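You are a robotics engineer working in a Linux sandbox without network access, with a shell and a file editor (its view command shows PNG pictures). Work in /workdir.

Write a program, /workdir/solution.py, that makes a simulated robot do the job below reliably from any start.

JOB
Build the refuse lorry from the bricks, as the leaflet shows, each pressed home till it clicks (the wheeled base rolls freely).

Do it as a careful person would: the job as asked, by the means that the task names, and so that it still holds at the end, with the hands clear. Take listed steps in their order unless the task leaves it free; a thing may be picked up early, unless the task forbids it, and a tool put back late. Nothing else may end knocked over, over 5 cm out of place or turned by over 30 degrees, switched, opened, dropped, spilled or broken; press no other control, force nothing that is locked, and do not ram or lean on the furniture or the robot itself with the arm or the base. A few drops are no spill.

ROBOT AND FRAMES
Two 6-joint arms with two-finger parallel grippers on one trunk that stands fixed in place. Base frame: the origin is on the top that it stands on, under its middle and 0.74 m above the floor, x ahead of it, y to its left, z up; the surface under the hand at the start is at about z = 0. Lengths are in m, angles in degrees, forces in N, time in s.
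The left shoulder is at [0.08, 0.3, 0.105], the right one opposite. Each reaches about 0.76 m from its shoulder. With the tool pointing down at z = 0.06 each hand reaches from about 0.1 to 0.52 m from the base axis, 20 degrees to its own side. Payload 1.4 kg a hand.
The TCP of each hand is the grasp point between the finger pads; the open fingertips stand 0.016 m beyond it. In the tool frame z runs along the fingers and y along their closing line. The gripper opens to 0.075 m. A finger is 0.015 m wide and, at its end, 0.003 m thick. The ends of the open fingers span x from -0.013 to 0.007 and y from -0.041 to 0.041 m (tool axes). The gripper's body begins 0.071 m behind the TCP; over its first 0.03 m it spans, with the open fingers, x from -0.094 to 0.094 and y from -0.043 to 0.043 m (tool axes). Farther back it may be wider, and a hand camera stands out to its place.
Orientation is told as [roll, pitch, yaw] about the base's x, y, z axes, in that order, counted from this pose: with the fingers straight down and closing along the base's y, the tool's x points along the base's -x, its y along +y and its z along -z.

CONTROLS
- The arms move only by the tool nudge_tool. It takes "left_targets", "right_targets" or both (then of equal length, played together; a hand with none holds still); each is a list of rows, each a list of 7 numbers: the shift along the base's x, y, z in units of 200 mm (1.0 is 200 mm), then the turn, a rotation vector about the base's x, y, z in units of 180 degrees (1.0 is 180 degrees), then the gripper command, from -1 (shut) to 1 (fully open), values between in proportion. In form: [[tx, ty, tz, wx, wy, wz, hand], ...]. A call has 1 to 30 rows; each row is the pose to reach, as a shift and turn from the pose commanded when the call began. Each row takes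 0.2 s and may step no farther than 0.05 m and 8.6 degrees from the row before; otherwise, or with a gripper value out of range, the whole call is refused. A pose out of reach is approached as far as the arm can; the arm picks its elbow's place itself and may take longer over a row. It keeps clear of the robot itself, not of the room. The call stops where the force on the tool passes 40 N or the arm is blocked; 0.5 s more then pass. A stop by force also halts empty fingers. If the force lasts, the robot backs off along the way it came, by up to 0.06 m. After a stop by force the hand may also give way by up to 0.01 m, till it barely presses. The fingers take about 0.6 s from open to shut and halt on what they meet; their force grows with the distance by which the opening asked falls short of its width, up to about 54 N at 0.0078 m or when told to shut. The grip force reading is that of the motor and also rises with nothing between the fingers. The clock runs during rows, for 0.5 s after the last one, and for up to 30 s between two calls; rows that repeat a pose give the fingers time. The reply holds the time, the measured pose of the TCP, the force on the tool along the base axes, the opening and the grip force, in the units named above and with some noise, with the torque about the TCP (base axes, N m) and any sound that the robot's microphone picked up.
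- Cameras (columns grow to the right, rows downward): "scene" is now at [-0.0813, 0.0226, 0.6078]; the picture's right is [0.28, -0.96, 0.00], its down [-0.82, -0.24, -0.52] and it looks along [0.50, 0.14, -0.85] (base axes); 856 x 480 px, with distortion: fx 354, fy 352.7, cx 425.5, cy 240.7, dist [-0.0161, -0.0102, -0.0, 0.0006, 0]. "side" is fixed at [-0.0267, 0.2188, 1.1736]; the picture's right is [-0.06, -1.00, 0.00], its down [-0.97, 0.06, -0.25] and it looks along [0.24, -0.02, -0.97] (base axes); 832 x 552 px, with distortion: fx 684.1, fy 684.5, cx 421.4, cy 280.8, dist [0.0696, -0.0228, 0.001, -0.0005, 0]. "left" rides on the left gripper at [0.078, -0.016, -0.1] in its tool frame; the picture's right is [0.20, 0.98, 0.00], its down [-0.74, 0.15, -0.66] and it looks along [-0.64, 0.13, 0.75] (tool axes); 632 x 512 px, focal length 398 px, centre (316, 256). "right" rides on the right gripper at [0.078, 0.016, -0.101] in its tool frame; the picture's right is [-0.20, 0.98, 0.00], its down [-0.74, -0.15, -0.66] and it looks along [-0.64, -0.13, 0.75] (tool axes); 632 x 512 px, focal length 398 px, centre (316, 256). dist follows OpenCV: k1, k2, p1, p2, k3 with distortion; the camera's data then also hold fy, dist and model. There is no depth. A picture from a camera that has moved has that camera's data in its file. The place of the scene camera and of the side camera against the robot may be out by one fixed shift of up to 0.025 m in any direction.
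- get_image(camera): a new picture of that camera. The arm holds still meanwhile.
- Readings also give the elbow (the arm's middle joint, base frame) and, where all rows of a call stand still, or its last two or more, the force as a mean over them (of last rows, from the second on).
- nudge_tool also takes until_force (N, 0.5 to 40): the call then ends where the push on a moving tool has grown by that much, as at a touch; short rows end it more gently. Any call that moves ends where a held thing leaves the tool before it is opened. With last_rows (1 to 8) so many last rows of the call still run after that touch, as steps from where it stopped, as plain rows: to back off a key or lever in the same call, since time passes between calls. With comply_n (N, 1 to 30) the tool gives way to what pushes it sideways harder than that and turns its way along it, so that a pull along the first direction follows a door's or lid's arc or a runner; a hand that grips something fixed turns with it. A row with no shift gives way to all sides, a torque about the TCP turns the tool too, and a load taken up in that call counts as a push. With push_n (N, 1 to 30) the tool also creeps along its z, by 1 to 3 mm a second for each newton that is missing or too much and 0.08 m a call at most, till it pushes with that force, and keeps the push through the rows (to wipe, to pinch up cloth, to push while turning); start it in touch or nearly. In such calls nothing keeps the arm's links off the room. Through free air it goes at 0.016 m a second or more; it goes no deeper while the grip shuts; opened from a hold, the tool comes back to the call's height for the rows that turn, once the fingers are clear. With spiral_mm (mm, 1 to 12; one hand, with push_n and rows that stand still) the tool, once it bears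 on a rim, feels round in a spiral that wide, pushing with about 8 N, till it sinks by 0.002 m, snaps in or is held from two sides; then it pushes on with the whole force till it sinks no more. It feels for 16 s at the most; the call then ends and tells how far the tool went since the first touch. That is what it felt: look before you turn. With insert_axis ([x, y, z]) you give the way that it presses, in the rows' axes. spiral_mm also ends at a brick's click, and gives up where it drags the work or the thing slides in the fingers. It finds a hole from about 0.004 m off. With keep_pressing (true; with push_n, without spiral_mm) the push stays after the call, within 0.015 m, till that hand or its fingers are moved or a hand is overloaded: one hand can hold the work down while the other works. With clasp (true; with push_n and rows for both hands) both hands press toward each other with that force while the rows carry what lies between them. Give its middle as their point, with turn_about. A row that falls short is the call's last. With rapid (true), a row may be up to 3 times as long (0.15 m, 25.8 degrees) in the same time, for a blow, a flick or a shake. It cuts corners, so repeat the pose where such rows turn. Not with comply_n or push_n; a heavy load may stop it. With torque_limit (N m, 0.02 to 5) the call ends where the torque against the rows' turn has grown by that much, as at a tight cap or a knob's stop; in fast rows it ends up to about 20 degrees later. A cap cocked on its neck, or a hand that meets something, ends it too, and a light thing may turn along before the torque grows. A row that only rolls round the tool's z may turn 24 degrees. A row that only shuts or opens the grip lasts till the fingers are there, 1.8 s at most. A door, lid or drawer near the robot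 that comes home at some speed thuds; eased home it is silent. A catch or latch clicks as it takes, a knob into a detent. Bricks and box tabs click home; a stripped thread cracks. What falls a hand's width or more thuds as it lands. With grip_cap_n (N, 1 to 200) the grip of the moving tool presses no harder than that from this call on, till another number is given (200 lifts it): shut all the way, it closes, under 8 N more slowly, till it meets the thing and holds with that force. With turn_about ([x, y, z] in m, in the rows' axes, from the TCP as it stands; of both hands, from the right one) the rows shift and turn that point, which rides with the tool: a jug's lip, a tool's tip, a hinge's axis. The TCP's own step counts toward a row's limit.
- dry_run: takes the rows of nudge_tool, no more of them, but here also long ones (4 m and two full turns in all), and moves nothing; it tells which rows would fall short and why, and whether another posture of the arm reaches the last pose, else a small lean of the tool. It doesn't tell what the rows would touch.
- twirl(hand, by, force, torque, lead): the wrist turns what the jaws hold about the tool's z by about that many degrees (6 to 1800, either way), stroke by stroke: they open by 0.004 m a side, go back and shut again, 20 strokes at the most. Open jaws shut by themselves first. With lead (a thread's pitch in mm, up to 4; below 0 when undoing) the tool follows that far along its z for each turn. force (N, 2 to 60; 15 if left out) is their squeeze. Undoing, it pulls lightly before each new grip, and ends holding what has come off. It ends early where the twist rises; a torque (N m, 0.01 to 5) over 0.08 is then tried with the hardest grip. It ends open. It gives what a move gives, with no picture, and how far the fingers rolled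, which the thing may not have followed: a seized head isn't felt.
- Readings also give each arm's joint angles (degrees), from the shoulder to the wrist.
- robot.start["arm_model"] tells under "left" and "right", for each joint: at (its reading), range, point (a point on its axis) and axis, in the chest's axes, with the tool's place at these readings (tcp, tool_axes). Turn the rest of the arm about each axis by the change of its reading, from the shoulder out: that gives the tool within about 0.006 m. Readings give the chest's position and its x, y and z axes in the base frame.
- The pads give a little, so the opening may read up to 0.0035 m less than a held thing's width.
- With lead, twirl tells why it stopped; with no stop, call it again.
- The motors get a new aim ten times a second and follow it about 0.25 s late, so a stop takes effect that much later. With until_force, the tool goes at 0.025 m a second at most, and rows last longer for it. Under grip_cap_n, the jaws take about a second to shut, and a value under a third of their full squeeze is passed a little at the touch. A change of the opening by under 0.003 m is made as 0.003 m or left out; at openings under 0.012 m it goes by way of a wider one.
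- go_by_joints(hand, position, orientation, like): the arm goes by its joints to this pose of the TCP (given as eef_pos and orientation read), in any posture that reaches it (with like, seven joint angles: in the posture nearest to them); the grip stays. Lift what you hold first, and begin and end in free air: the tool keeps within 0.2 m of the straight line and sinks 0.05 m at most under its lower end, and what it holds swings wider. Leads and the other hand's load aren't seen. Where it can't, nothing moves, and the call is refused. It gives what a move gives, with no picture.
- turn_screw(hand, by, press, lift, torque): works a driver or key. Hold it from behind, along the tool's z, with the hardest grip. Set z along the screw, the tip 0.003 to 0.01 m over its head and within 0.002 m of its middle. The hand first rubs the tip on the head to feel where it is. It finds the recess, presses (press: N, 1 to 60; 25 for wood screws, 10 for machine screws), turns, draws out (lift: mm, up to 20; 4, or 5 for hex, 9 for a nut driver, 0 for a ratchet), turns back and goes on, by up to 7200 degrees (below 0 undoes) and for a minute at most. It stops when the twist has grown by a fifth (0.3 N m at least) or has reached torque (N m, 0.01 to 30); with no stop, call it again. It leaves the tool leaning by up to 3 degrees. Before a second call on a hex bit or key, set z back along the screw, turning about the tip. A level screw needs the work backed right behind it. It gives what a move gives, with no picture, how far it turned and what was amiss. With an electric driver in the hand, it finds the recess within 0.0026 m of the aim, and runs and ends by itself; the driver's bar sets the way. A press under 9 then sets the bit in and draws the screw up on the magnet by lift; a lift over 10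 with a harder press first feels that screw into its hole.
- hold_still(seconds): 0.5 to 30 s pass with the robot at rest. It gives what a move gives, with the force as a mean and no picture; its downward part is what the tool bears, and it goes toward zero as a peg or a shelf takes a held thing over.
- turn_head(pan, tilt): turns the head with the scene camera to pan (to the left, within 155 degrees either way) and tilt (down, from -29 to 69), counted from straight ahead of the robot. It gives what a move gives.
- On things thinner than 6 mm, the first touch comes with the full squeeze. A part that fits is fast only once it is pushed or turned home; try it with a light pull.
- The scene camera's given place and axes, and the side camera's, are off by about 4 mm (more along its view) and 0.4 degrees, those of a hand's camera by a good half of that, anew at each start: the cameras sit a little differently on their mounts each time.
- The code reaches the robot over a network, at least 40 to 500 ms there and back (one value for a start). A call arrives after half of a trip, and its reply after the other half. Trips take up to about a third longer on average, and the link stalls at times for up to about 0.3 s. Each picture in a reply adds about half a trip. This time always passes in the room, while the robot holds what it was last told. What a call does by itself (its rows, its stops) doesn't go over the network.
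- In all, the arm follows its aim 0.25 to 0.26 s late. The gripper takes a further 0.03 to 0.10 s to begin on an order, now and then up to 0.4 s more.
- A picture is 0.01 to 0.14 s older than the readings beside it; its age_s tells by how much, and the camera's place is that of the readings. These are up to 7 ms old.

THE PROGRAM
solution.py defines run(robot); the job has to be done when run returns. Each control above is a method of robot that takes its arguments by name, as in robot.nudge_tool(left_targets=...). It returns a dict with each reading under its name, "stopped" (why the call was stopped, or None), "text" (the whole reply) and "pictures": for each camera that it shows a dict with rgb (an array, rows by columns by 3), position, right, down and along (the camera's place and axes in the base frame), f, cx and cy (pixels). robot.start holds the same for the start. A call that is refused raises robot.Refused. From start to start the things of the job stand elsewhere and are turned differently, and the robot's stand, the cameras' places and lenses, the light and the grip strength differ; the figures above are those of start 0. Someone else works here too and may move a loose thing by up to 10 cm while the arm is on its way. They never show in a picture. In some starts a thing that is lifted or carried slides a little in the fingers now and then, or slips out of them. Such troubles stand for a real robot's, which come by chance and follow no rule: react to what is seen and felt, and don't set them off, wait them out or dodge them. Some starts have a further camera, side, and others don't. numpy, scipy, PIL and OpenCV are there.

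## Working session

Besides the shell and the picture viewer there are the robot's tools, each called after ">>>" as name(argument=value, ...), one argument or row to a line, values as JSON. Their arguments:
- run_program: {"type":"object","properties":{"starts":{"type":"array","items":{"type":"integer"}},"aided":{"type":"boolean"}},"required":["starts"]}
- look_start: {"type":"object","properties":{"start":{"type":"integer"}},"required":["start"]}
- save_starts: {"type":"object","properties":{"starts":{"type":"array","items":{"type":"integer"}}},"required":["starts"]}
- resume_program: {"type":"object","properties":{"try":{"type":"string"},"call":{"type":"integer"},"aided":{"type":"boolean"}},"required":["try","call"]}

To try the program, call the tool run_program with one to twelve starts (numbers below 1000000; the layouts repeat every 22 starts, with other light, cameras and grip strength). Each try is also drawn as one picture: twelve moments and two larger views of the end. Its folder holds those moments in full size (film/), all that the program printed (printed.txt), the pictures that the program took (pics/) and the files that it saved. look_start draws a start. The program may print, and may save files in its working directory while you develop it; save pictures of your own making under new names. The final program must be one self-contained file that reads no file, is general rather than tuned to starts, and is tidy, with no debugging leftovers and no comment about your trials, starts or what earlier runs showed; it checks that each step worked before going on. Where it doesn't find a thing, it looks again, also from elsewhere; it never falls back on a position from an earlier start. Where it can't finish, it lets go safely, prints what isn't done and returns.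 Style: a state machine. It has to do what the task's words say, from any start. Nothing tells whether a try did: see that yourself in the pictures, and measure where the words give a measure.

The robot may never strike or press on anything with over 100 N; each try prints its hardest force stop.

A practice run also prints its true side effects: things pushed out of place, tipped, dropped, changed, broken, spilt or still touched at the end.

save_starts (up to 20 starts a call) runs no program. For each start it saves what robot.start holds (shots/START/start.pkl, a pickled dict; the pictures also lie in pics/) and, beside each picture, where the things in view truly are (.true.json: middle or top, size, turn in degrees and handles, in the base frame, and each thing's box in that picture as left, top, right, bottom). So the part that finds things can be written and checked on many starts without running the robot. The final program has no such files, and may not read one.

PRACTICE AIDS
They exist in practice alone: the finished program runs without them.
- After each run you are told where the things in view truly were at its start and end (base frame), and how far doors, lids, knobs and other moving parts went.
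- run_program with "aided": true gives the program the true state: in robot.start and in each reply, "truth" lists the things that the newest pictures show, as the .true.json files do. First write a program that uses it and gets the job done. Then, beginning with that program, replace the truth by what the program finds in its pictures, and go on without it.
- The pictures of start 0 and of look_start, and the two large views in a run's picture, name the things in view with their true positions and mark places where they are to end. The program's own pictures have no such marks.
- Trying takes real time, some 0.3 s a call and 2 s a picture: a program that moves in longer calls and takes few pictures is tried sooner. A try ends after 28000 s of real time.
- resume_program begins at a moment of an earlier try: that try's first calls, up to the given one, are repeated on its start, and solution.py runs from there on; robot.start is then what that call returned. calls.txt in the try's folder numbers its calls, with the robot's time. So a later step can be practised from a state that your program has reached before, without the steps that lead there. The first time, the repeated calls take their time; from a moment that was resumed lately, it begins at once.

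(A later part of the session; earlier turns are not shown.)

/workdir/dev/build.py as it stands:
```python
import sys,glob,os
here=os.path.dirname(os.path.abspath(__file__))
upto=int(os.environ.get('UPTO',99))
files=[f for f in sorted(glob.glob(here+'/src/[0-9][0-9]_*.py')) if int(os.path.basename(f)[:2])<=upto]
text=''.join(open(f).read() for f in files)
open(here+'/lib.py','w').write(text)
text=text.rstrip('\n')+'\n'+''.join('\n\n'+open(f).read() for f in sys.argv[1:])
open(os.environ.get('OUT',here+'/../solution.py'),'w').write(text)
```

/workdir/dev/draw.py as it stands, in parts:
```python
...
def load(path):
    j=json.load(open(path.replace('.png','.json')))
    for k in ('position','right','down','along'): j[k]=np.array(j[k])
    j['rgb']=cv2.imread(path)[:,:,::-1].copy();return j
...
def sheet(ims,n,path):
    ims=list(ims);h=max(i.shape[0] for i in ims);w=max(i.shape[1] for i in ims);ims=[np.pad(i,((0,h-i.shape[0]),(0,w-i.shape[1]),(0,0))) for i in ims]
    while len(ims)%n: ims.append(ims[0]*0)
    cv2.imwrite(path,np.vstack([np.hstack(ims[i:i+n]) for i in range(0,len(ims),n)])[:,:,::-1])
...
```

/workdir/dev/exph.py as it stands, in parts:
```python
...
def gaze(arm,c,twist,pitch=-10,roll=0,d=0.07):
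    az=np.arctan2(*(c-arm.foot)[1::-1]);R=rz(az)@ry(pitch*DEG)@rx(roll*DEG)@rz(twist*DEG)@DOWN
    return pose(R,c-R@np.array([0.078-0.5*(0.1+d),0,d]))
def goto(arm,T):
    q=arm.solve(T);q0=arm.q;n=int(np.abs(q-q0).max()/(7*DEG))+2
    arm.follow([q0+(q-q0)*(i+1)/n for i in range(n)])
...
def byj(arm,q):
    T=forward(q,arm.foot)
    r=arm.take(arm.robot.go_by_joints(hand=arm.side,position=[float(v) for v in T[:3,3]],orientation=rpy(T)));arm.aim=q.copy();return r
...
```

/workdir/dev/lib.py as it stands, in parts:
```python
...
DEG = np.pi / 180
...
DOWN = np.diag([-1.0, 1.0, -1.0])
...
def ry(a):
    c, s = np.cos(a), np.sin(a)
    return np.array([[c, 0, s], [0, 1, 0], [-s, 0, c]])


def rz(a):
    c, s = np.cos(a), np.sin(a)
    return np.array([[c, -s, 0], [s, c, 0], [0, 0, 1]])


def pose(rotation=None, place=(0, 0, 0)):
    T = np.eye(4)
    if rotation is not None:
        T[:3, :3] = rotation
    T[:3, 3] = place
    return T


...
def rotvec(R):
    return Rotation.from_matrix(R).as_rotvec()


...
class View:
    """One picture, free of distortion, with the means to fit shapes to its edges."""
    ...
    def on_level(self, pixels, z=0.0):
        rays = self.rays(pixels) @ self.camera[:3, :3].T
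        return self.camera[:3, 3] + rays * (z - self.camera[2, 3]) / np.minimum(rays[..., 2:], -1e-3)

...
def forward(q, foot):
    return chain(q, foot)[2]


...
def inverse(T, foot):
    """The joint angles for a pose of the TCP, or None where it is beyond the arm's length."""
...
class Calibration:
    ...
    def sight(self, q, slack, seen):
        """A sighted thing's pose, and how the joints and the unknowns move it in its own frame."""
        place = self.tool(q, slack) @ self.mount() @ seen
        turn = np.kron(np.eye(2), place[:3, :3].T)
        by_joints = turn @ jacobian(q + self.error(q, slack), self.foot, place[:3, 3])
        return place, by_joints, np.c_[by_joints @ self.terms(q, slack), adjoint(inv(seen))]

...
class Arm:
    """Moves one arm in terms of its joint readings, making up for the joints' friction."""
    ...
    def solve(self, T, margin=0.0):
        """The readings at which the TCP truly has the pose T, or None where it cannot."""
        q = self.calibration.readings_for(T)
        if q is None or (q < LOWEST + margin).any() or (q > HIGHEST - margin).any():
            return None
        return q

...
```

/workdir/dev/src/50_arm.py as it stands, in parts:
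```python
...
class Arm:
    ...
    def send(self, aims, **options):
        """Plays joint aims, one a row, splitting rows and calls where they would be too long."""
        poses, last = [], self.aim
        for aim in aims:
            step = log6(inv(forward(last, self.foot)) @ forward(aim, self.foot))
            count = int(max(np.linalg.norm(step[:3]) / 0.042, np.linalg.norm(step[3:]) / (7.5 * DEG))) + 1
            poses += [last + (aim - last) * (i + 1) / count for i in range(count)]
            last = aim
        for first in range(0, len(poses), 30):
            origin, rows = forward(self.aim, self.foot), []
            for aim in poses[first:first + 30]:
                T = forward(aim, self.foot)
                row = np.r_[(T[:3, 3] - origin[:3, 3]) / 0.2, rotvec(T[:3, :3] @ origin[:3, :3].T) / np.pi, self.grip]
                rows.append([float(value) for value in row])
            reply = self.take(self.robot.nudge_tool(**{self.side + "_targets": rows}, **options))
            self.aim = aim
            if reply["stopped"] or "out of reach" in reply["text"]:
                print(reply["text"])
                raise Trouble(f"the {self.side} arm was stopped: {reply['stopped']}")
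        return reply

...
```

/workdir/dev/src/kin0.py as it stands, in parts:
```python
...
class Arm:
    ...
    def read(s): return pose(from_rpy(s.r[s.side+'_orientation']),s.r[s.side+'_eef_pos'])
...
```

>>> resume_program(
  try="014_start9",
  call=41,
)

```text
start 9: the program ran to its end; ended at 53 s after 8 calls; force stops 0; side effects: lorry is still touched; picture: runs/016_start9/film.png
truly, at the start (base frame, m): dark grey wheeled base middle [0.329, 0.262, 0.018], turned 81.0 degrees; green two-by-four brick middle [0.318, 0.416, 0.012], turned -102.0 degrees; green two-by-four brick middle [0.42, -0.027, 0.012], turned -99.0 degrees; black two-by-four building plate middle [0.47, -0.139, 0.005], turned -14.0 degrees; black two-by-four building plate middle [0.12, -0.053, 0.005], turned 154.0 degrees; orange two-by-four brick middle [0.42, 0.158, 0.012], turned -5.0 degrees; white two-by-four building plate middle [0.218, 0.646, 0.005], turned -152.0 degrees; white two-by-four building plate middle [0.445, 0.546, 0.005], turned -179.0 degrees; green two-by-four brick middle [0.369, 0.681, 0.012], turned 104.0 degrees; green two-by-four brick middle [0.24, 0.519, 0.012], turned -40.0 degrees; green two-by-four sloped brick middle [0.265, -0.027, 0.012], turned -60.0 degrees; green two-by-four brick middle [0.413, 0.091, 0.012], turned 43.0 degrees; orange one-by-four brick middle [0.425, 0.469, 0.012], turned -150.0 degrees; orange one-by-four brick middle [0.232, 0.286, 0.012], turned 129.0 degrees; white one-by-four window frame middle [0.213, 0.362, 0.021], turned -43.0 degrees; grey two-by-four building tile middle [0.45, 0.345, 0.003], turned -138.0 degrees
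truly, at the end (base frame, m): dark grey wheeled base middle [0.329, 0.261, 0.018], turned 81.0 degrees; green two-by-four brick middle [0.318, 0.416, 0.012], turned -102.0 degrees; green two-by-four brick middle [0.42, -0.027, 0.012], turned -99.0 degrees; black two-by-four building plate middle [0.47, -0.139, 0.005], turned -14.0 degrees; black two-by-four building plate middle [0.12, -0.053, 0.005], turned 154.0 degrees; orange two-by-four brick middle [0.42, 0.158, 0.012], turned -5.0 degrees; white two-by-four building plate middle [0.218, 0.646, 0.005], turned -152.0 degrees; white two-by-four building plate middle [0.445, 0.546, 0.005], turned -179.0 degrees; green two-by-four brick middle [0.369, 0.681, 0.012], turned 104.0 degrees; green two-by-four brick middle [0.313, 0.263, 0.044], turned -98.0 degrees; green two-by-four sloped brick middle [0.265, -0.027, 0.012], turned -60.0 degrees; green two-by-four brick middle [0.413, 0.091, 0.012], turned 43.0 degrees; orange one-by-four brick middle [0.425, 0.469, 0.012], turned -150.0 degrees; orange one-by-four brick middle [0.232, 0.286, 0.012], turned 129.0 degrees; white one-by-four window frame middle [0.213, 0.362, 0.021], turned -43.0 degrees; grey two-by-four building tile middle [0.45, 0.345, 0.003], turned -138.0 degrees
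[0.3166, 0.261, 0.0507] [-1.0, -0.5, 24.6] ['t: 48.4'] ['stopped', 'text', 't', 'pictures']
None None ['taken'] ['stopped', 'text', 'taken', 'pictures']
[0.3165, 0.2607, 0.0504] [-0.1, 0.0, 27.0] ['t: 49.7'] ['stopped', 'text', 't', 'pictures']
None None ['taken'] ['stopped', 'text', 'taken', 'pictures']
[0.3165, 0.2602, 0.0491] [-0.8, -0.8, 27.1] ['t: 51.1'] ['stopped', 'text', 't', 'pictures']
None None ['taken'] ['stopped', 'text', 'taken', 'pictures']
[0.3156, 0.2607, 0.0473] [-1.5, 0.0, 30.1] ['t: 52.5'] ['stopped', 'text', 't', 'pictures']
None None ['taken'] ['stopped', 'text', 'taken', 'pictures']
```

```bash
cd /workdir && cat > dev/exp2.py <<'E'
def run(robot):
    def n(rows,**k):
        r=robot.nudge_tool(left_targets=[[a[0]/200,a[1]/200,a[2]/200,0,0,0,a[3]] for a in rows],**k)
        print(r.get('left_eef_pos'),r.get('left_contact_force'),r['left_finger_gap'],r['stopped'],[l for l in r['text'].split('\n') if not l.startswith(('right_','left_e','left_o','left_c','left_f','left_m','left_j','chest','head pan','left joints'))])
    for k in range(3): n([[0.4,0,-4,-1]]*3)
    n([[-5,0,30,-1]]*3);n([[0,0,0,1]]*4);n([[0,0,20,1],[0,0,45,1],[0,0,45,-1],[0,0,45,-1],[0,0,45,-1]]);robot.get_image(camera='left')
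    n([[0,0,-20,-1],[0,0,-40,-1]]);robot.get_image(camera='left')
    n([[0,0,0,-1]]*20,push_n=30);robot.get_image(camera='left')
    n([[0,0,0,-1]]*20,push_n=30,spiral_mm=1);robot.get_image(camera='left')
    n([[0,0,30,-1],[0,0,60,-1],[0,0,60,1],[0,0,60,1],[0,0,60,1]]);robot.get_image(camera='left')
E
python3 dev/build.py dev/exph.py dev/exp2.py
```

```text
(no output)
```

>>> resume_program(
  try="014_start9",
  call=41,
)

```text
start 9: the program ran to its end; ended at 81 s after 15 calls; force stops 0; side effects: none; picture: runs/017_start9/film.png
truly, at the start (base frame, m): dark grey wheeled base middle [0.329, 0.262, 0.018], turned 81.0 degrees; green two-by-four brick middle [0.318, 0.416, 0.012], turned -102.0 degrees; green two-by-four brick middle [0.42, -0.027, 0.012], turned -99.0 degrees; black two-by-four building plate middle [0.47, -0.139, 0.005], turned -14.0 degrees; black two-by-four building plate middle [0.12, -0.053, 0.005], turned 154.0 degrees; orange two-by-four brick middle [0.42, 0.158, 0.012], turned -5.0 degrees; white two-by-four building plate middle [0.218, 0.646, 0.005], turned -152.0 degrees; white two-by-four building plate middle [0.445, 0.546, 0.005], turned -179.0 degrees; green two-by-four brick middle [0.369, 0.681, 0.012], turned 104.0 degrees; green two-by-four brick middle [0.24, 0.519, 0.012], turned -40.0 degrees; green two-by-four sloped brick middle [0.265, -0.027, 0.012], turned -60.0 degrees; green two-by-four brick middle [0.413, 0.091, 0.012], turned 43.0 degrees; orange one-by-four brick middle [0.425, 0.469, 0.012], turned -150.0 degrees; orange one-by-four brick middle [0.232, 0.286, 0.012], turned 129.0 degrees; white one-by-four window frame middle [0.213, 0.362, 0.021], turned -43.0 degrees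; grey two-by-four building tile middle [0.45, 0.345, 0.003], turned -138.0 degrees
truly, at the end (base frame, m): dark grey wheeled base middle [0.329, 0.265, 0.018], turned 81.0 degrees; green two-by-four brick middle [0.318, 0.416, 0.012], turned -102.0 degrees; green two-by-four brick middle [0.42, -0.027, 0.012], turned -99.0 degrees; black two-by-four building plate middle [0.47, -0.139, 0.005], turned -14.0 degrees; black two-by-four building plate middle [0.12, -0.053, 0.005], turned 154.0 degrees; orange two-by-four brick middle [0.42, 0.158, 0.012], turned -5.0 degrees; white two-by-four building plate middle [0.218, 0.646, 0.005], turned -152.0 degrees; white two-by-four building plate middle [0.445, 0.546, 0.005], turned -179.0 degrees; green two-by-four brick middle [0.369, 0.681, 0.012], turned 104.0 degrees; green two-by-four brick middle [0.314, 0.267, 0.044], turned -99.0 degrees; green two-by-four sloped brick middle [0.265, -0.027, 0.012], turned -60.0 degrees; green two-by-four brick middle [0.413, 0.091, 0.012], turned 43.0 degrees; orange one-by-four brick middle [0.425, 0.469, 0.012], turned -150.0 degrees; orange one-by-four brick middle [0.232, 0.286, 0.012], turned 129.0 degrees; white one-by-four window frame middle [0.213, 0.362, 0.021], turned -43.0 degrees; grey two-by-four building tile middle [0.45, 0.345, 0.003], turned -138.0 degrees
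[0.3166, 0.2609, 0.0506] [-0.5, 0.1, 25.8] 0.0627 None ['t: 48.4']
[0.3164, 0.2606, 0.0502] [-0.5, 0.6, 26.7] 0.0627 None ['t: 49.6']
[0.3159, 0.2605, 0.0476] [-0.9, -1.0, 28.5] 0.0627 None ['t: 50.8']
[0.3163, 0.2603, 0.052] [0.2, 0.0, 13.7] 0.0627 None ['t: 52.0']
[0.3166, 0.2586, 0.0494] [-0.7, -0.4, 8.6] 0.0745 None ['t: 53.6']
[0.3203, 0.259, 0.0749] [0.2, -0.2, -1.2] 0.0 None ['t: 55.8']
[0.322, 0.2588, 0.0695] [1.7, -0.9, 19.1] 0.0 None ['t: 57.0']
[0.3203, 0.259, 0.0653] [0.7, 0.2, 30.8] 0.0 None ['t: 61.8']
[0.3215, 0.259, 0.0709] [2.8, -1.0, 9.2] 0.0 None ['t: 78.7', 'the left tool went since the first touch: [0.0, 0.0, 0.0001]']
[0.3153, 0.2601, 0.1149] [-0.4, 0.3, -0.5] 0.075 None ['t: 80.9']
```

```bash
cd /workdir && cat > dev/exp2.py <<'E'
def run(robot):
    def n(rows,**k):
        r=robot.nudge_tool(left_targets=[[a[0]/200,a[1]/200,a[2]/200,0,0,0,a[3]] for a in rows],**k)
        print(r.get('left_eef_pos'),r.get('left_contact_force'),r['left_finger_gap'],r['stopped'],[l for l in r['text'].split('\n') if not l.startswith(('right_','left_e','left_o','left_c','left_f','left_m','left_j','chest','head pan','left joints'))])
    for k in range(3): n([[0.4,0,-4,-1]]*3)
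    n([[-3,0,25,-1],[-6,0,50,-1],[-6,0,75,-1]]);robot.get_image(camera='left');robot.get_image(camera='scene')
    n([[0,0,25,-1],[0,0,50,-1],[0,0,75,-1]]);n([[0,0,0,1]]*8);robot.get_image(camera='scene')
E
python3 dev/build.py dev/exph.py dev/exp2.py
```

```text
(no output)
```

>>> resume_program(
  try="014_start9",
  call=41,
)

```text
start 9: the program ran to its end; ended at 56 s after 9 calls; force stops 0; side effects: none; picture: runs/018_start9/film.png
truly, at the start (base frame, m): dark grey wheeled base middle [0.329, 0.262, 0.018], turned 81.0 degrees; green two-by-four brick middle [0.318, 0.416, 0.012], turned -102.0 degrees; green two-by-four brick middle [0.42, -0.027, 0.012], turned -99.0 degrees; black two-by-four building plate middle [0.47, -0.139, 0.005], turned -14.0 degrees; black two-by-four building plate middle [0.12, -0.053, 0.005], turned 154.0 degrees; orange two-by-four brick middle [0.42, 0.158, 0.012], turned -5.0 degrees; white two-by-four building plate middle [0.218, 0.646, 0.005], turned -152.0 degrees; white two-by-four building plate middle [0.445, 0.546, 0.005], turned -179.0 degrees; green two-by-four brick middle [0.369, 0.681, 0.012], turned 104.0 degrees; green two-by-four brick middle [0.24, 0.519, 0.012], turned -40.0 degrees; green two-by-four sloped brick middle [0.265, -0.027, 0.012], turned -60.0 degrees; green two-by-four brick middle [0.413, 0.091, 0.012], turned 43.0 degrees; orange one-by-four brick middle [0.425, 0.469, 0.012], turned -150.0 degrees; orange one-by-four brick middle [0.232, 0.286, 0.012], turned 129.0 degrees; white one-by-four window frame middle [0.213, 0.362, 0.021], turned -43.0 degrees; grey two-by-four building tile middle [0.45, 0.345, 0.003], turned -138.0 degrees
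truly, at the end (base frame, m): dark grey wheeled base middle [0.334, 0.262, 0.018], turned 82.0 degrees; green two-by-four brick middle [0.318, 0.416, 0.012], turned -102.0 degrees; green two-by-four brick middle [0.42, -0.027, 0.012], turned -99.0 degrees; black two-by-four building plate middle [0.47, -0.139, 0.005], turned -14.0 degrees; black two-by-four building plate middle [0.12, -0.053, 0.005], turned 154.0 degrees; orange two-by-four brick middle [0.42, 0.158, 0.012], turned -5.0 degrees; white two-by-four building plate middle [0.218, 0.646, 0.005], turned -152.0 degrees; white two-by-four building plate middle [0.445, 0.546, 0.005], turned -179.0 degrees; green two-by-four brick middle [0.369, 0.681, 0.012], turned 104.0 degrees; green two-by-four brick middle [0.319, 0.264, 0.044], turned -98.0 degrees; green two-by-four sloped brick middle [0.265, -0.027, 0.012], turned -60.0 degrees; green two-by-four brick middle [0.413, 0.091, 0.012], turned 43.0 degrees; orange one-by-four brick middle [0.425, 0.469, 0.012], turned -150.0 degrees; orange one-by-four brick middle [0.232, 0.286, 0.012], turned 129.0 degrees; white one-by-four window frame middle [0.213, 0.362, 0.021], turned -43.0 degrees; grey two-by-four building tile middle [0.45, 0.345, 0.003], turned -138.0 degrees
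[0.3166, 0.2609, 0.0506] [-0.5, 0.1, 25.8] 0.0627 None ['t: 48.4']
[0.3164, 0.2606, 0.0502] [-0.5, 0.6, 26.7] 0.0627 None ['t: 49.6']
[0.3159, 0.2605, 0.0476] [-0.9, -1.0, 28.5] 0.0627 None ['t: 50.8']
[0.324, 0.259, 0.0749] [-0.1, 0.2, -1.6] 0.0627 None ['t: 52.0']
[0.3259, 0.2589, 0.1435] [0.7, -0.5, -1.9] 0.0627 None ['t: 53.5']
[0.32, 0.2596, 0.1456] [0.5, 1.0, -1.0] 0.0745 None ['t: 55.9']
```

```bash
cd /workdir
python3 - <<'E'
import sys;sys.path.insert(0,'dev');from draw import *
v=View(pickle.load(open('shots/9/start.pkl','rb'))['pictures']['scene'])
for p in [(565,222),(460,281),(645,304),(240,107),(546,256),(530,330)]: print(p,v.on_level(p,0.01).round(3).tolist())
E
cat > dev/exp2.py <<'E'
def run(robot):
    L,R=Arm(robot,'left'),Arm(robot,'right');log=[]
    def orbit(arm,name,c,views,d=0.07):
        for tw,p,r in views:
            T=gaze(arm,np.r_[c,0.015],tw,p,r,d)
            if arm.solve(T) is None: continue
            goto(arm,T);pic=robot.get_image(camera=arm.side)['pictures'][arm.side];log.append((name,arm.side,c,pic))
    A=[(0,-8,0),(-60,-8,-10),(60,-8,10),(-100,-5,0),(100,-5,0),(0,-30,0)];B=[(0,-8,0),(-45,-15,0),(45,-15,0),(0,-30,0)]
    orbit(L,'window',(0.213,0.362),A,0.09);orbit(L,'slim',(0.232,0.286),A,0.09);orbit(L,'orange',(0.42,0.158),B);orbit(L,'grey',(0.45,0.345),B)
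    orbit(L,'green',(0.318,0.416),A);orbit(L,'white',(0.218,0.646),B);orbit(L,'beacon',(0.29,0.76),[(0,-30,0),(30,-30,0),(-30,-30,0),(0,-15,0)],0.09)
    goto(L,pose(DOWN,[0.25,0.3,0.13]))
    orbit(R,'slope',(0.265,-0.027),A);orbit(R,'blue',(0.355,-0.04),A);orbit(R,'orangeplate',(0.23,-0.21),A);orbit(R,'black',(0.12,-0.053),[(0,-8,0),(0,-30,0),(-50,-10,0)]);orbit(R,'yellowtile',(0.17,0.11),B)
    pickle.dump(log,open('log.pkl','wb'))
E
python3 dev/build.py dev/exph.py dev/exp2.py
```

```text
(565, 222) [0.34, -0.035, 0.01]
(460, 281) [0.128, 0.09, 0.01]
(645, 304) [0.249, -0.213, 0.01]
(240, 107) [0.263, 0.747, 0.01]
(546, 256) [0.252, -0.028, 0.01]
(530, 330) [0.107, -0.053, 0.01]
```

```bash
cd /workdir && sed -i "s/(0.29,0.76)/(0.276,0.74)/; s/(0.17,0.11)/(0.14,0.09)/; s/(0.23,-0.21)/(0.26,-0.213)/" dev/exp2.py && python3 dev/build.py dev/exph.py dev/exp2.py
```

```text
(no output)
```

>>> run_program(
  starts=[9],
  aided=true,
)

```text
start 9: the program crashed; ended at 8 s after 5 calls; force stops 0; side effects: none; picture: runs/019_start9/film.png
truly, at the start (base frame, m): dark grey wheeled base middle [0.329, 0.262, 0.018], turned 81.0 degrees; green two-by-four brick middle [0.318, 0.416, 0.012], turned -102.0 degrees; green two-by-four brick middle [0.42, -0.027, 0.012], turned -99.0 degrees; black two-by-four building plate middle [0.47, -0.139, 0.005], turned -14.0 degrees; black two-by-four building plate middle [0.12, -0.053, 0.005], turned 154.0 degrees; orange two-by-four brick middle [0.42, 0.158, 0.012], turned -5.0 degrees; white two-by-four building plate middle [0.218, 0.646, 0.005], turned -152.0 degrees; white two-by-four building plate middle [0.445, 0.546, 0.005], turned -179.0 degrees; green two-by-four brick middle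 [0.369, 0.681, 0.012], turned 104.0 degrees; green two-by-four brick middle [0.24, 0.519, 0.012], turned -40.0 degrees; green two-by-four sloped brick middle [0.265, -0.027, 0.012], turned -60.0 degrees; green two-by-four brick middle [0.413, 0.091, 0.012], turned 43.0 degrees; orange one-by-four brick middle [0.425, 0.469, 0.012], turned -150.0 degrees; orange one-by-four brick middle [0.232, 0.286, 0.012], turned 129.0 degrees; white one-by-four window frame middle [0.213, 0.362, 0.021], turned -43.0 degrees; grey two-by-four building tile middle [0.45, 0.345, 0.003], turned -138.0 degrees
truly, at the end (base frame, m): dark grey wheeled base middle [0.329, 0.262, 0.018], turned 81.0 degrees; green two-by-four brick middle [0.318, 0.416, 0.012], turned -102.0 degrees; green two-by-four brick middle [0.42, -0.027, 0.012], turned -99.0 degrees; black two-by-four building plate middle [0.47, -0.139, 0.005], turned -14.0 degrees; black two-by-four building plate middle [0.12, -0.053, 0.005], turned 154.0 degrees; orange two-by-four brick middle [0.42, 0.158, 0.012], turned -5.0 degrees; white two-by-four building plate middle [0.218, 0.646, 0.005], turned -152.0 degrees; white two-by-four building plate middle [0.445, 0.546, 0.005], turned -179.0 degrees; green two-by-four brick middle [0.369, 0.681, 0.012], turned 104.0 degrees; green two-by-four brick middle [0.24, 0.519, 0.012], turned -40.0 degrees; green two-by-four sloped brick middle [0.265, -0.027, 0.012], turned -60.0 degrees; green two-by-four brick middle [0.413, 0.091, 0.012], turned 43.0 degrees; orange one-by-four brick middle [0.425, 0.469, 0.012], turned -150.0 degrees; orange one-by-four brick middle [0.232, 0.286, 0.012], turned 129.0 degrees; white one-by-four window frame middle [0.213, 0.362, 0.021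], turned -43.0 degrees; grey two-by-four building tile middle [0.45, 0.345, 0.003], turned -138.0 degrees
t: 8.2
left_eef_pos: [0.1687, 0.3492, 0.0984]
left_orientation: [-0.6, -6.3, 13.4]
left_contact_force: [-0.8, 0.5, 0.4]
left_moment: [0.02, -0.03, 0.0]
left_finger_gap: 0.075
left_finger_force: 0.1
left_joint angles: [-23.1, -30.7, 0.0, 132.2, 72.5, 88.4, -9.6]
left_elbow: [-0.0461, 0.2551, 0.3322]
left hand out of reach, approached as far as the arm can: row 10 (row 10: the arm would meet the robot's body; short by 0.003 m and 6.0 degrees)
right_eef_pos: [0.3985, -0.2941, 0.1218]
right_orientation: [0.6, 1.1, -0.1]
right_contact_force: [0.2, -0.2, -0.3]
right_moment: [0.01, -0.02, -0.03]
right_finger_gap: 0.075
right_finger_force: 0.0
right_joint angles: [0.6, 25.9, 0.0, 73.6, 81.6, 89.4, 0.7]
right_elbow: [0.1951, -0.299, 0.3421]
left joints allow a turn about the tool's z of: [80.0, -100.0]
chest position: [-0.0001, -0.0001, 0.105]
chest axes: [[1.0, 0.0, 0.0], [0.0, 1.0, 0.0], [0.0, 0.0, 1.0]]
head pan, tilt: [29.5, 62.9]
Traceback (most recent call last):
  File "solution.py", line 743, in run
    orbit(L,'window',(0.213,0.362),A,0.09);orbit(L,'slim',(0.232,0.286),A,0.09);orbit(L,'orange',(0.42,0.158),B);orbit(L,'grey',(0.45,0.345),B)
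    ~~~~~^^^^^^^^^^^^^^^^^^^^^^^^^^^^^^^^^
  File "solution.py", line 741, in orbit
    goto(arm,T);pic=robot.get_image(camera=arm.side)['pictures'][arm.side];log.append((name,arm.side,c,pic))
    ~~~~^^^^^^^
  File "solution.py", line 684, in goto
    arm.follow([q0+(q-q0)*(i+1)/n for i in range(n)])
    ~~~~~~~~~~^^^^^^^^^^^^^^^^^^^^^^^^^^^^^^^^^^^^^^^
  File "solution.py", line 651, in follow
    return self.send(aims)
           ~~~~~~~~~^^^^^^
  File "solution.py", line 638, in send
    raise Trouble(f"the {self.side} arm was stopped: {reply['stopped']}")
<run_path>.Trouble: the left arm was stopped: None
```

```bash
cd /workdir && cat > /tmp/b.py <<'E'
import sys;sys.path.insert(0,'dev');from draw import *
L=pickle.load(open('runs/019_start9/log.pkl','rb'));print([l[0] for l in L])
ims=[cv2.resize(l[3]['rgb'][60:420,120:520],None,fx=1,fy=1) for l in L if l[0] in('window','slope','beacon')]
sheet(ims,4,'dev/m0.png')
E
python3 /tmp/b.py
```

```text
Traceback (most recent call last):
  File "/tmp/b.py", line 2, in <module>
    L=pickle.load(open('runs/019_start9/log.pkl','rb'));print([l[0] for l in L])
                  ~~~~^^^^^^^^^^^^^^^^^^^^^^^^^^^^^^^^
FileNotFoundError: [Errno 2] No such file or directory: 'runs/019_start9/log.pkl'
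```

View /workdir/dev/m0.png

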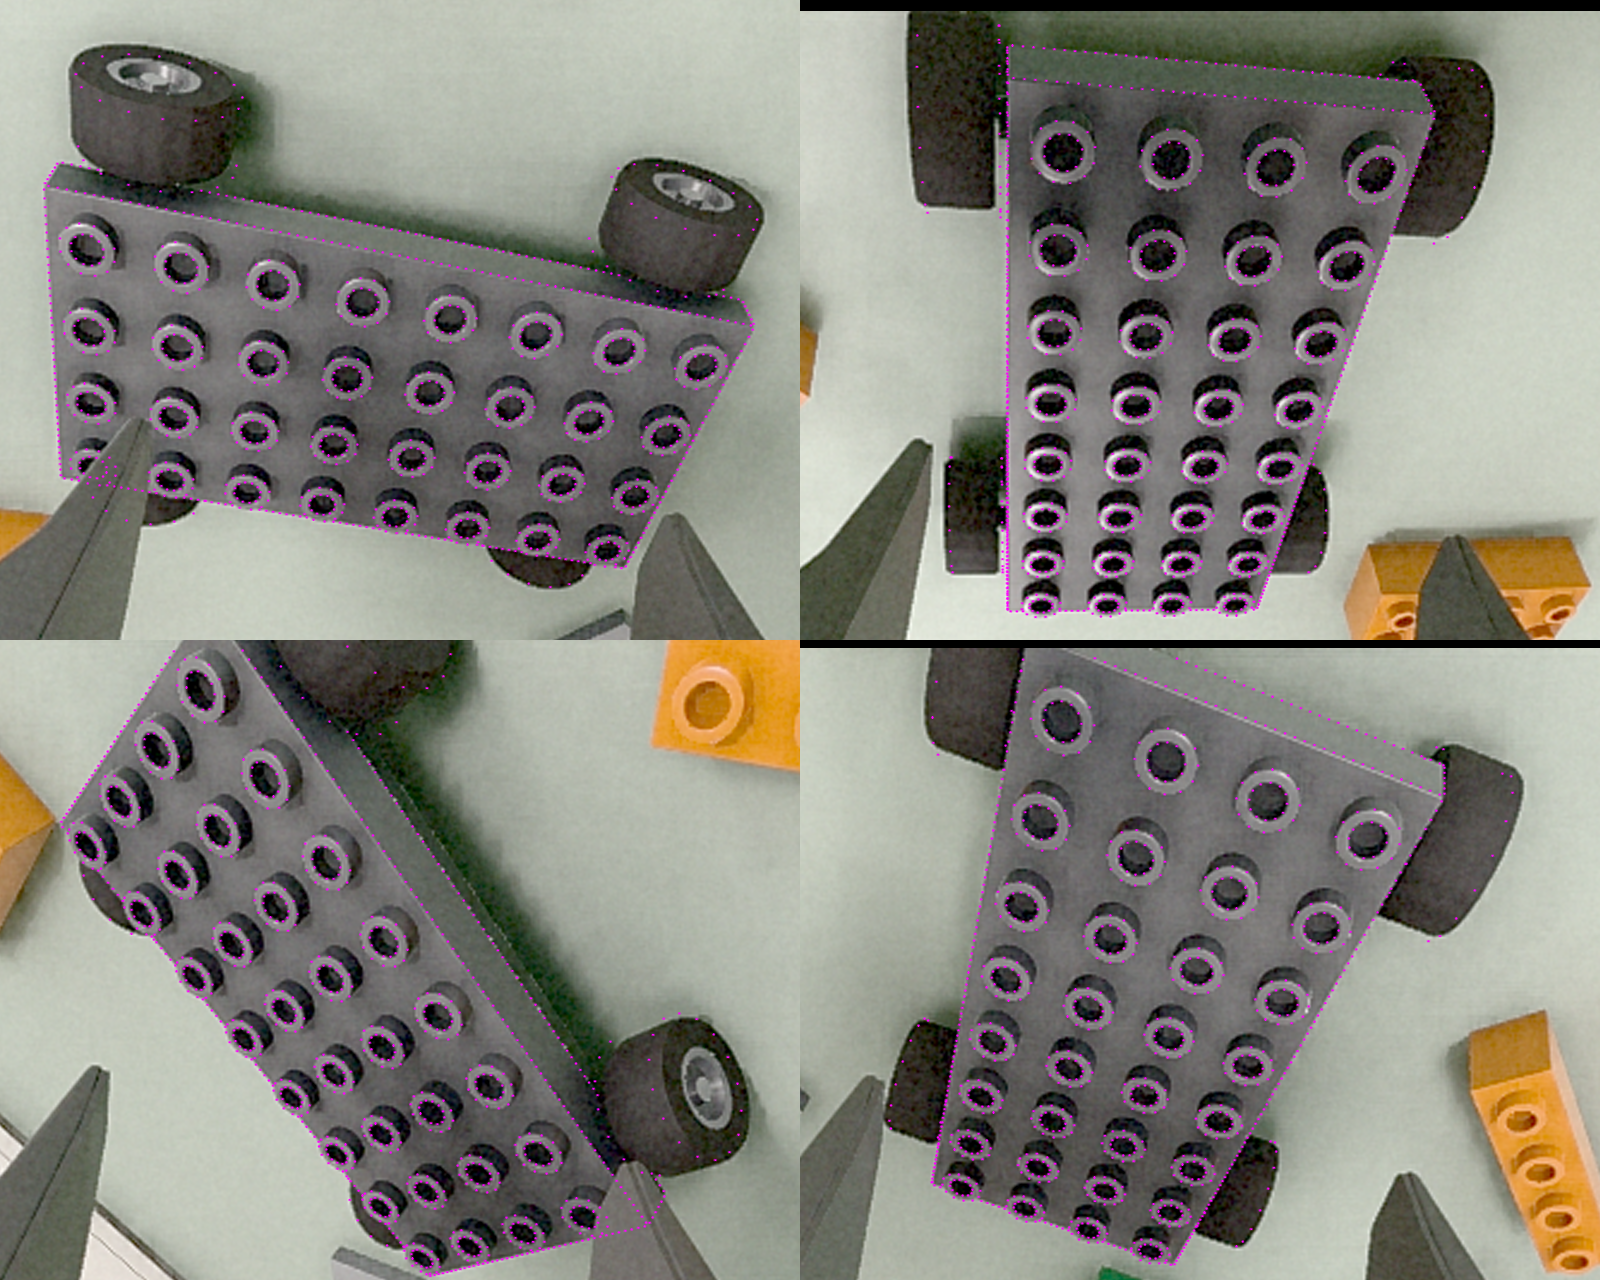

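```bash
cd /workdir && python3 - <<'E'
s=open('dev/exp2.py').read()
s=s.replace("goto(arm,T);pic","""try: goto(arm,T)
            except Trouble: byj(arm,arm.q)
            pic""")
open('dev/exp2.py','w').write(s)
s=open('dev/src/50_arm.py').read().replace('                print(reply["text"])\n','');open('dev/src/50_arm.py','w').write(s)
E
python3 dev/build.py dev/exph.py dev/exp2.py
```

```text
(no output)
```

>>> run_program(
  starts=[9],
  aided=true,
)

```text
start 9: the program crashed; ended at 8 s after 6 calls; force stops 0; side effects: none; picture: runs/020_start9/film.png
truly, at the start (base frame, m): dark grey wheeled base middle [0.329, 0.262, 0.018], turned 81.0 degrees; green two-by-four brick middle [0.318, 0.416, 0.012], turned -102.0 degrees; green two-by-four brick middle [0.42, -0.027, 0.012], turned -99.0 degrees; black two-by-four building plate middle [0.47, -0.139, 0.005], turned -14.0 degrees; black two-by-four building plate middle [0.12, -0.053, 0.005], turned 154.0 degrees; orange two-by-four brick middle [0.42, 0.158, 0.012], turned -5.0 degrees; white two-by-four building plate middle [0.218, 0.646, 0.005], turned -152.0 degrees; white two-by-four building plate middle [0.445, 0.546, 0.005], turned -179.0 degrees; green two-by-four brick middle [0.369, 0.681, 0.012], turned 104.0 degrees; green two-by-four brick middle [0.24, 0.519, 0.012], turned -40.0 degrees; green two-by-four sloped brick middle [0.265, -0.027, 0.012], turned -60.0 degrees; green two-by-four brick middle [0.413, 0.091, 0.012], turned 43.0 degrees; orange one-by-four brick middle [0.425, 0.469, 0.012], turned -150.0 degrees; orange one-by-four brick middle [0.232, 0.286, 0.012], turned 129.0 degrees; white one-by-four window frame middle [0.213, 0.362, 0.021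], turned -43.0 degrees; grey two-by-four building tile middle [0.45, 0.345, 0.003], turned -138.0 degrees
truly, at the end (base frame, m): dark grey wheeled base middle [0.329, 0.262, 0.018], turned 81.0 degrees; green two-by-four brick middle [0.318, 0.416, 0.012], turned -102.0 degrees; green two-by-four brick middle [0.42, -0.027, 0.012], turned -99.0 degrees; black two-by-four building plate middle [0.47, -0.139, 0.005], turned -14.0 degrees; black two-by-four building plate middle [0.12, -0.053, 0.005], turned 154.0 degrees; orange two-by-four brick middle [0.42, 0.158, 0.012], turned -5.0 degrees; white two-by-four building plate middle [0.218, 0.646, 0.005], turned -152.0 degrees; white two-by-four building plate middle [0.445, 0.546, 0.005], turned -179.0 degrees; green two-by-four brick middle [0.369, 0.681, 0.012], turned 104.0 degrees; green two-by-four brick middle [0.24, 0.519, 0.012], turned -40.0 degrees; green two-by-four sloped brick middle [0.265, -0.027, 0.012], turned -60.0 degrees; green two-by-four brick middle [0.413, 0.091, 0.012], turned 43.0 degrees; orange one-by-four brick middle [0.425, 0.469, 0.012], turned -150.0 degrees; orange one-by-four brick middle [0.232, 0.286, 0.012], turned 129.0 degrees; white one-by-four window frame middle [0.213, 0.362, 0.021], turned -43.0 degrees; grey two-by-four building tile middle [0.45, 0.345, 0.003], turned -138.0 degrees
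Traceback (most recent call last):
  File "solution.py", line 740, in orbit
    try: goto(arm,T)
         ~~~~^^^^^^^
  File "solution.py", line 683, in goto
    arm.follow([q0+(q-q0)*(i+1)/n for i in range(n)])
    ~~~~~~~~~~^^^^^^^^^^^^^^^^^^^^^^^^^^^^^^^^^^^^^^^
  File "solution.py", line 650, in follow
    return self.send(aims)
           ~~~~~~~~~^^^^^^
  File "solution.py", line 637, in send
    raise Trouble(f"the {self.side} arm was stopped: {reply['stopped']}")
<run_path>.Trouble: the left arm was stopped: None

During handling of the above exception, another exception occurred:

Traceback (most recent call last):
  File "solution.py", line 744, in run
    orbit(L,'window',(0.213,0.362),A,0.09);orbit(L,'slim',(0.232,0.286),A,0.09);orbit(L,'orange',(0.42,0.158),B);orbit(L,'grey',(0.45,0.345),B)
    ~~~~~^^^^^^^^^^^^^^^^^^^^^^^^^^^^^^^^^
  File "solution.py", line 741, in orbit
    except Trouble: byj(arm,arm.q)
                    ~~~^^^^^^^^^^^
  File "solution.py", line 711, in byj
    r=arm.take(arm.robot.go_by_joints(hand=arm.side,position=[float(v) for v in T[:3,3]],orientation=rpy(T)));arm.aim=q.copy();return r
               ~~~~~~~~~~~~~~~~~~~~~~^^^^^^^^^^^^^^^^^^^^^^^^^^^^^^^^^^^^^^^^^^^^^^^^^^^^^^^^^^^^^^^^^^^^^^^
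Refused: it found no way there; nothing moved
```

```bash
cd /workdir && sed -i 's/019_/020_/' /tmp/b.py && python3 /tmp/b.py
```

```text
Traceback (most recent call last):
  File "/tmp/b.py", line 2, in <module>
    L=pickle.load(open('runs/020_start9/log.pkl','rb'));print([l[0] for l in L])
                  ~~~~^^^^^^^^^^^^^^^^^^^^^^^^^^^^^^^^
FileNotFoundError: [Errno 2] No such file or directory: 'runs/020_start9/log.pkl'
```

```bash
cd /workdir && cp dev/exp2.py dev/exp_collect.py && cat > dev/exp3.py <<'E'
import re
def run(robot):
    arm=Arm(robot,'left');rng=np.random.default_rng(0);log=[]
    byj(arm,inverse(pose(DOWN,[0.33,0.3,0.12]),arm.foot));O=forward(arm.aim,arm.foot);shown=0
    def dry(Ts,tag):
        nonlocal shown
        rows=[[float(x) for x in np.r_[(T[:3,3]-O[:3,3])/0.2,rotvec(T[:3,:3]@O[:3,:3].T)/np.pi,1]] for T in Ts]
        try: t=robot.dry_run(left_targets=rows)['text']
        except robot.Refused as e: t='REFUSED '+str(e)
        log.append((tag,Ts,t))
        if shown<2: print(t[:600]);shown+=1
    for k in range(130):
        az=rng.uniform(-40,60)*DEG;tw=rng.uniform(-110,110)*DEG;p=rng.uniform(-15,40)*DEG*(k%3>0);z=rng.choice([0.02,0.03,0.06,0.1,0.13])
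        R=rz(az)@ry(p)@rz(tw)@DOWN
        dry([pose(R,np.r_[arm.foot[:2]+r*np.array([np.cos(az),np.sin(az)]),z]) for r in np.arange(0.26,0.02,-0.008)[:30]],'in')
    for k in range(50):
        r=rng.uniform(0.2,0.42);tw=rng.uniform(-110,110)*DEG;z=rng.choice([0.02,0.06,0.1])
        dry([pose(rz(az)@rz(tw)@DOWN,np.r_[arm.foot[:2]+r*np.array([np.cos(az),np.sin(az)]),z]) for az in np.arange(-55,-130,-2.5)*DEG],'swing')
    for k in range(10):
        r=rng.uniform(0.15,0.25)
        dry([pose(rz(az)@DOWN,np.r_[arm.foot[:2]+r*np.array([np.cos(az),np.sin(az)]),0.1]) for az in np.arange(20,140,4)*DEG],'back')
    for p in (0,-30,-50):
        dry([pose(ry(p*DEG)@DOWN,[0.4,0.3,z]) for z in np.arange(0.06,-0.06,-0.004)],'down')
    pickle.dump(log,open('log.pkl','wb'))
E
python3 dev/build.py dev/exph.py dev/exp3.py
```

```text
(no output)
```

>>> run_program(
  starts=[9],
  aided=true,
)

```text
start 9: the program ran to its end; ended at 21 s after 194 calls; force stops 0; side effects: none; picture: runs/021_start9/film.png
truly, at the start (base frame, m): dark grey wheeled base middle [0.329, 0.262, 0.018], turned 81.0 degrees; green two-by-four brick middle [0.318, 0.416, 0.012], turned -102.0 degrees; green two-by-four brick middle [0.42, -0.027, 0.012], turned -99.0 degrees; black two-by-four building plate middle [0.47, -0.139, 0.005], turned -14.0 degrees; black two-by-four building plate middle [0.12, -0.053, 0.005], turned 154.0 degrees; orange two-by-four brick middle [0.42, 0.158, 0.012], turned -5.0 degrees; white two-by-four building plate middle [0.218, 0.646, 0.005], turned -152.0 degrees; white two-by-four building plate middle [0.445, 0.546, 0.005], turned -179.0 degrees; green two-by-four brick middle [0.369, 0.681, 0.012], turned 104.0 degrees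; green two-by-four brick middle [0.24, 0.519, 0.012], turned -40.0 degrees; green two-by-four sloped brick middle [0.265, -0.027, 0.012], turned -60.0 degrees; green two-by-four brick middle [0.413, 0.091, 0.012], turned 43.0 degrees; orange one-by-four brick middle [0.425, 0.469, 0.012], turned -150.0 degrees; orange one-by-four brick middle [0.232, 0.286, 0.012], turned 129.0 degrees; white one-by-four window frame middle [0.213, 0.362, 0.021], turned -43.0 degrees; grey two-by-four building tile middle [0.45, 0.345, 0.003], turned -138.0 degrees
truly, at the end (base frame, m): dark grey wheeled base middle [0.329, 0.262, 0.018], turned 81.0 degrees; green two-by-four brick middle [0.318, 0.416, 0.012], turned -102.0 degrees; green two-by-four brick middle [0.42, -0.027, 0.012], turned -99.0 degrees; black two-by-four building plate middle [0.47, -0.139, 0.005], turned -14.0 degrees; black two-by-four building plate middle [0.12, -0.053, 0.005], turned 154.0 degrees; orange two-by-four brick middle [0.42, 0.158, 0.012], turned -5.0 degrees; white two-by-four building plate middle [0.218, 0.646, 0.005], turned -152.0 degrees; white two-by-four building plate middle [0.445, 0.546, 0.005], turned -179.0 degrees; green two-by-four brick middle [0.369, 0.681, 0.012], turned 104.0 degrees; green two-by-four brick middle [0.24, 0.519, 0.012], turned -40.0 degrees; green two-by-four sloped brick middle [0.265, -0.027, 0.012], turned -60.0 degrees; green two-by-four brick middle [0.413, 0.091, 0.012], turned 43.0 degrees; orange one-by-four brick middle [0.425, 0.469, 0.012], turned -150.0 degrees; orange one-by-four brick middle [0.232, 0.286, 0.012], turned 129.0 degrees; white one-by-four window frame middle [0.213, 0.362, 0.021], turned -43.0 degrees; grey two-by-four building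 tile middle [0.45, 0.345, 0.003], turned -138.0 degrees
left hand would fall short: row 20, 21, 22, 23, 24, 25, 26, 27, 28, 29, 30 (row 20: the arm would meet the robot's body; short by 0.009 m and 0.0 degrees; no clear posture reaches the last pose from here)
left hand would fall short: row 19, 20, 21, 22, 23, 24, 25, 26, 27, 28, 29, 30 (row 19: the arm would meet the robot's body; short by 0.011 m and 0.0 degrees; no clear posture reaches the last pose from here)
```

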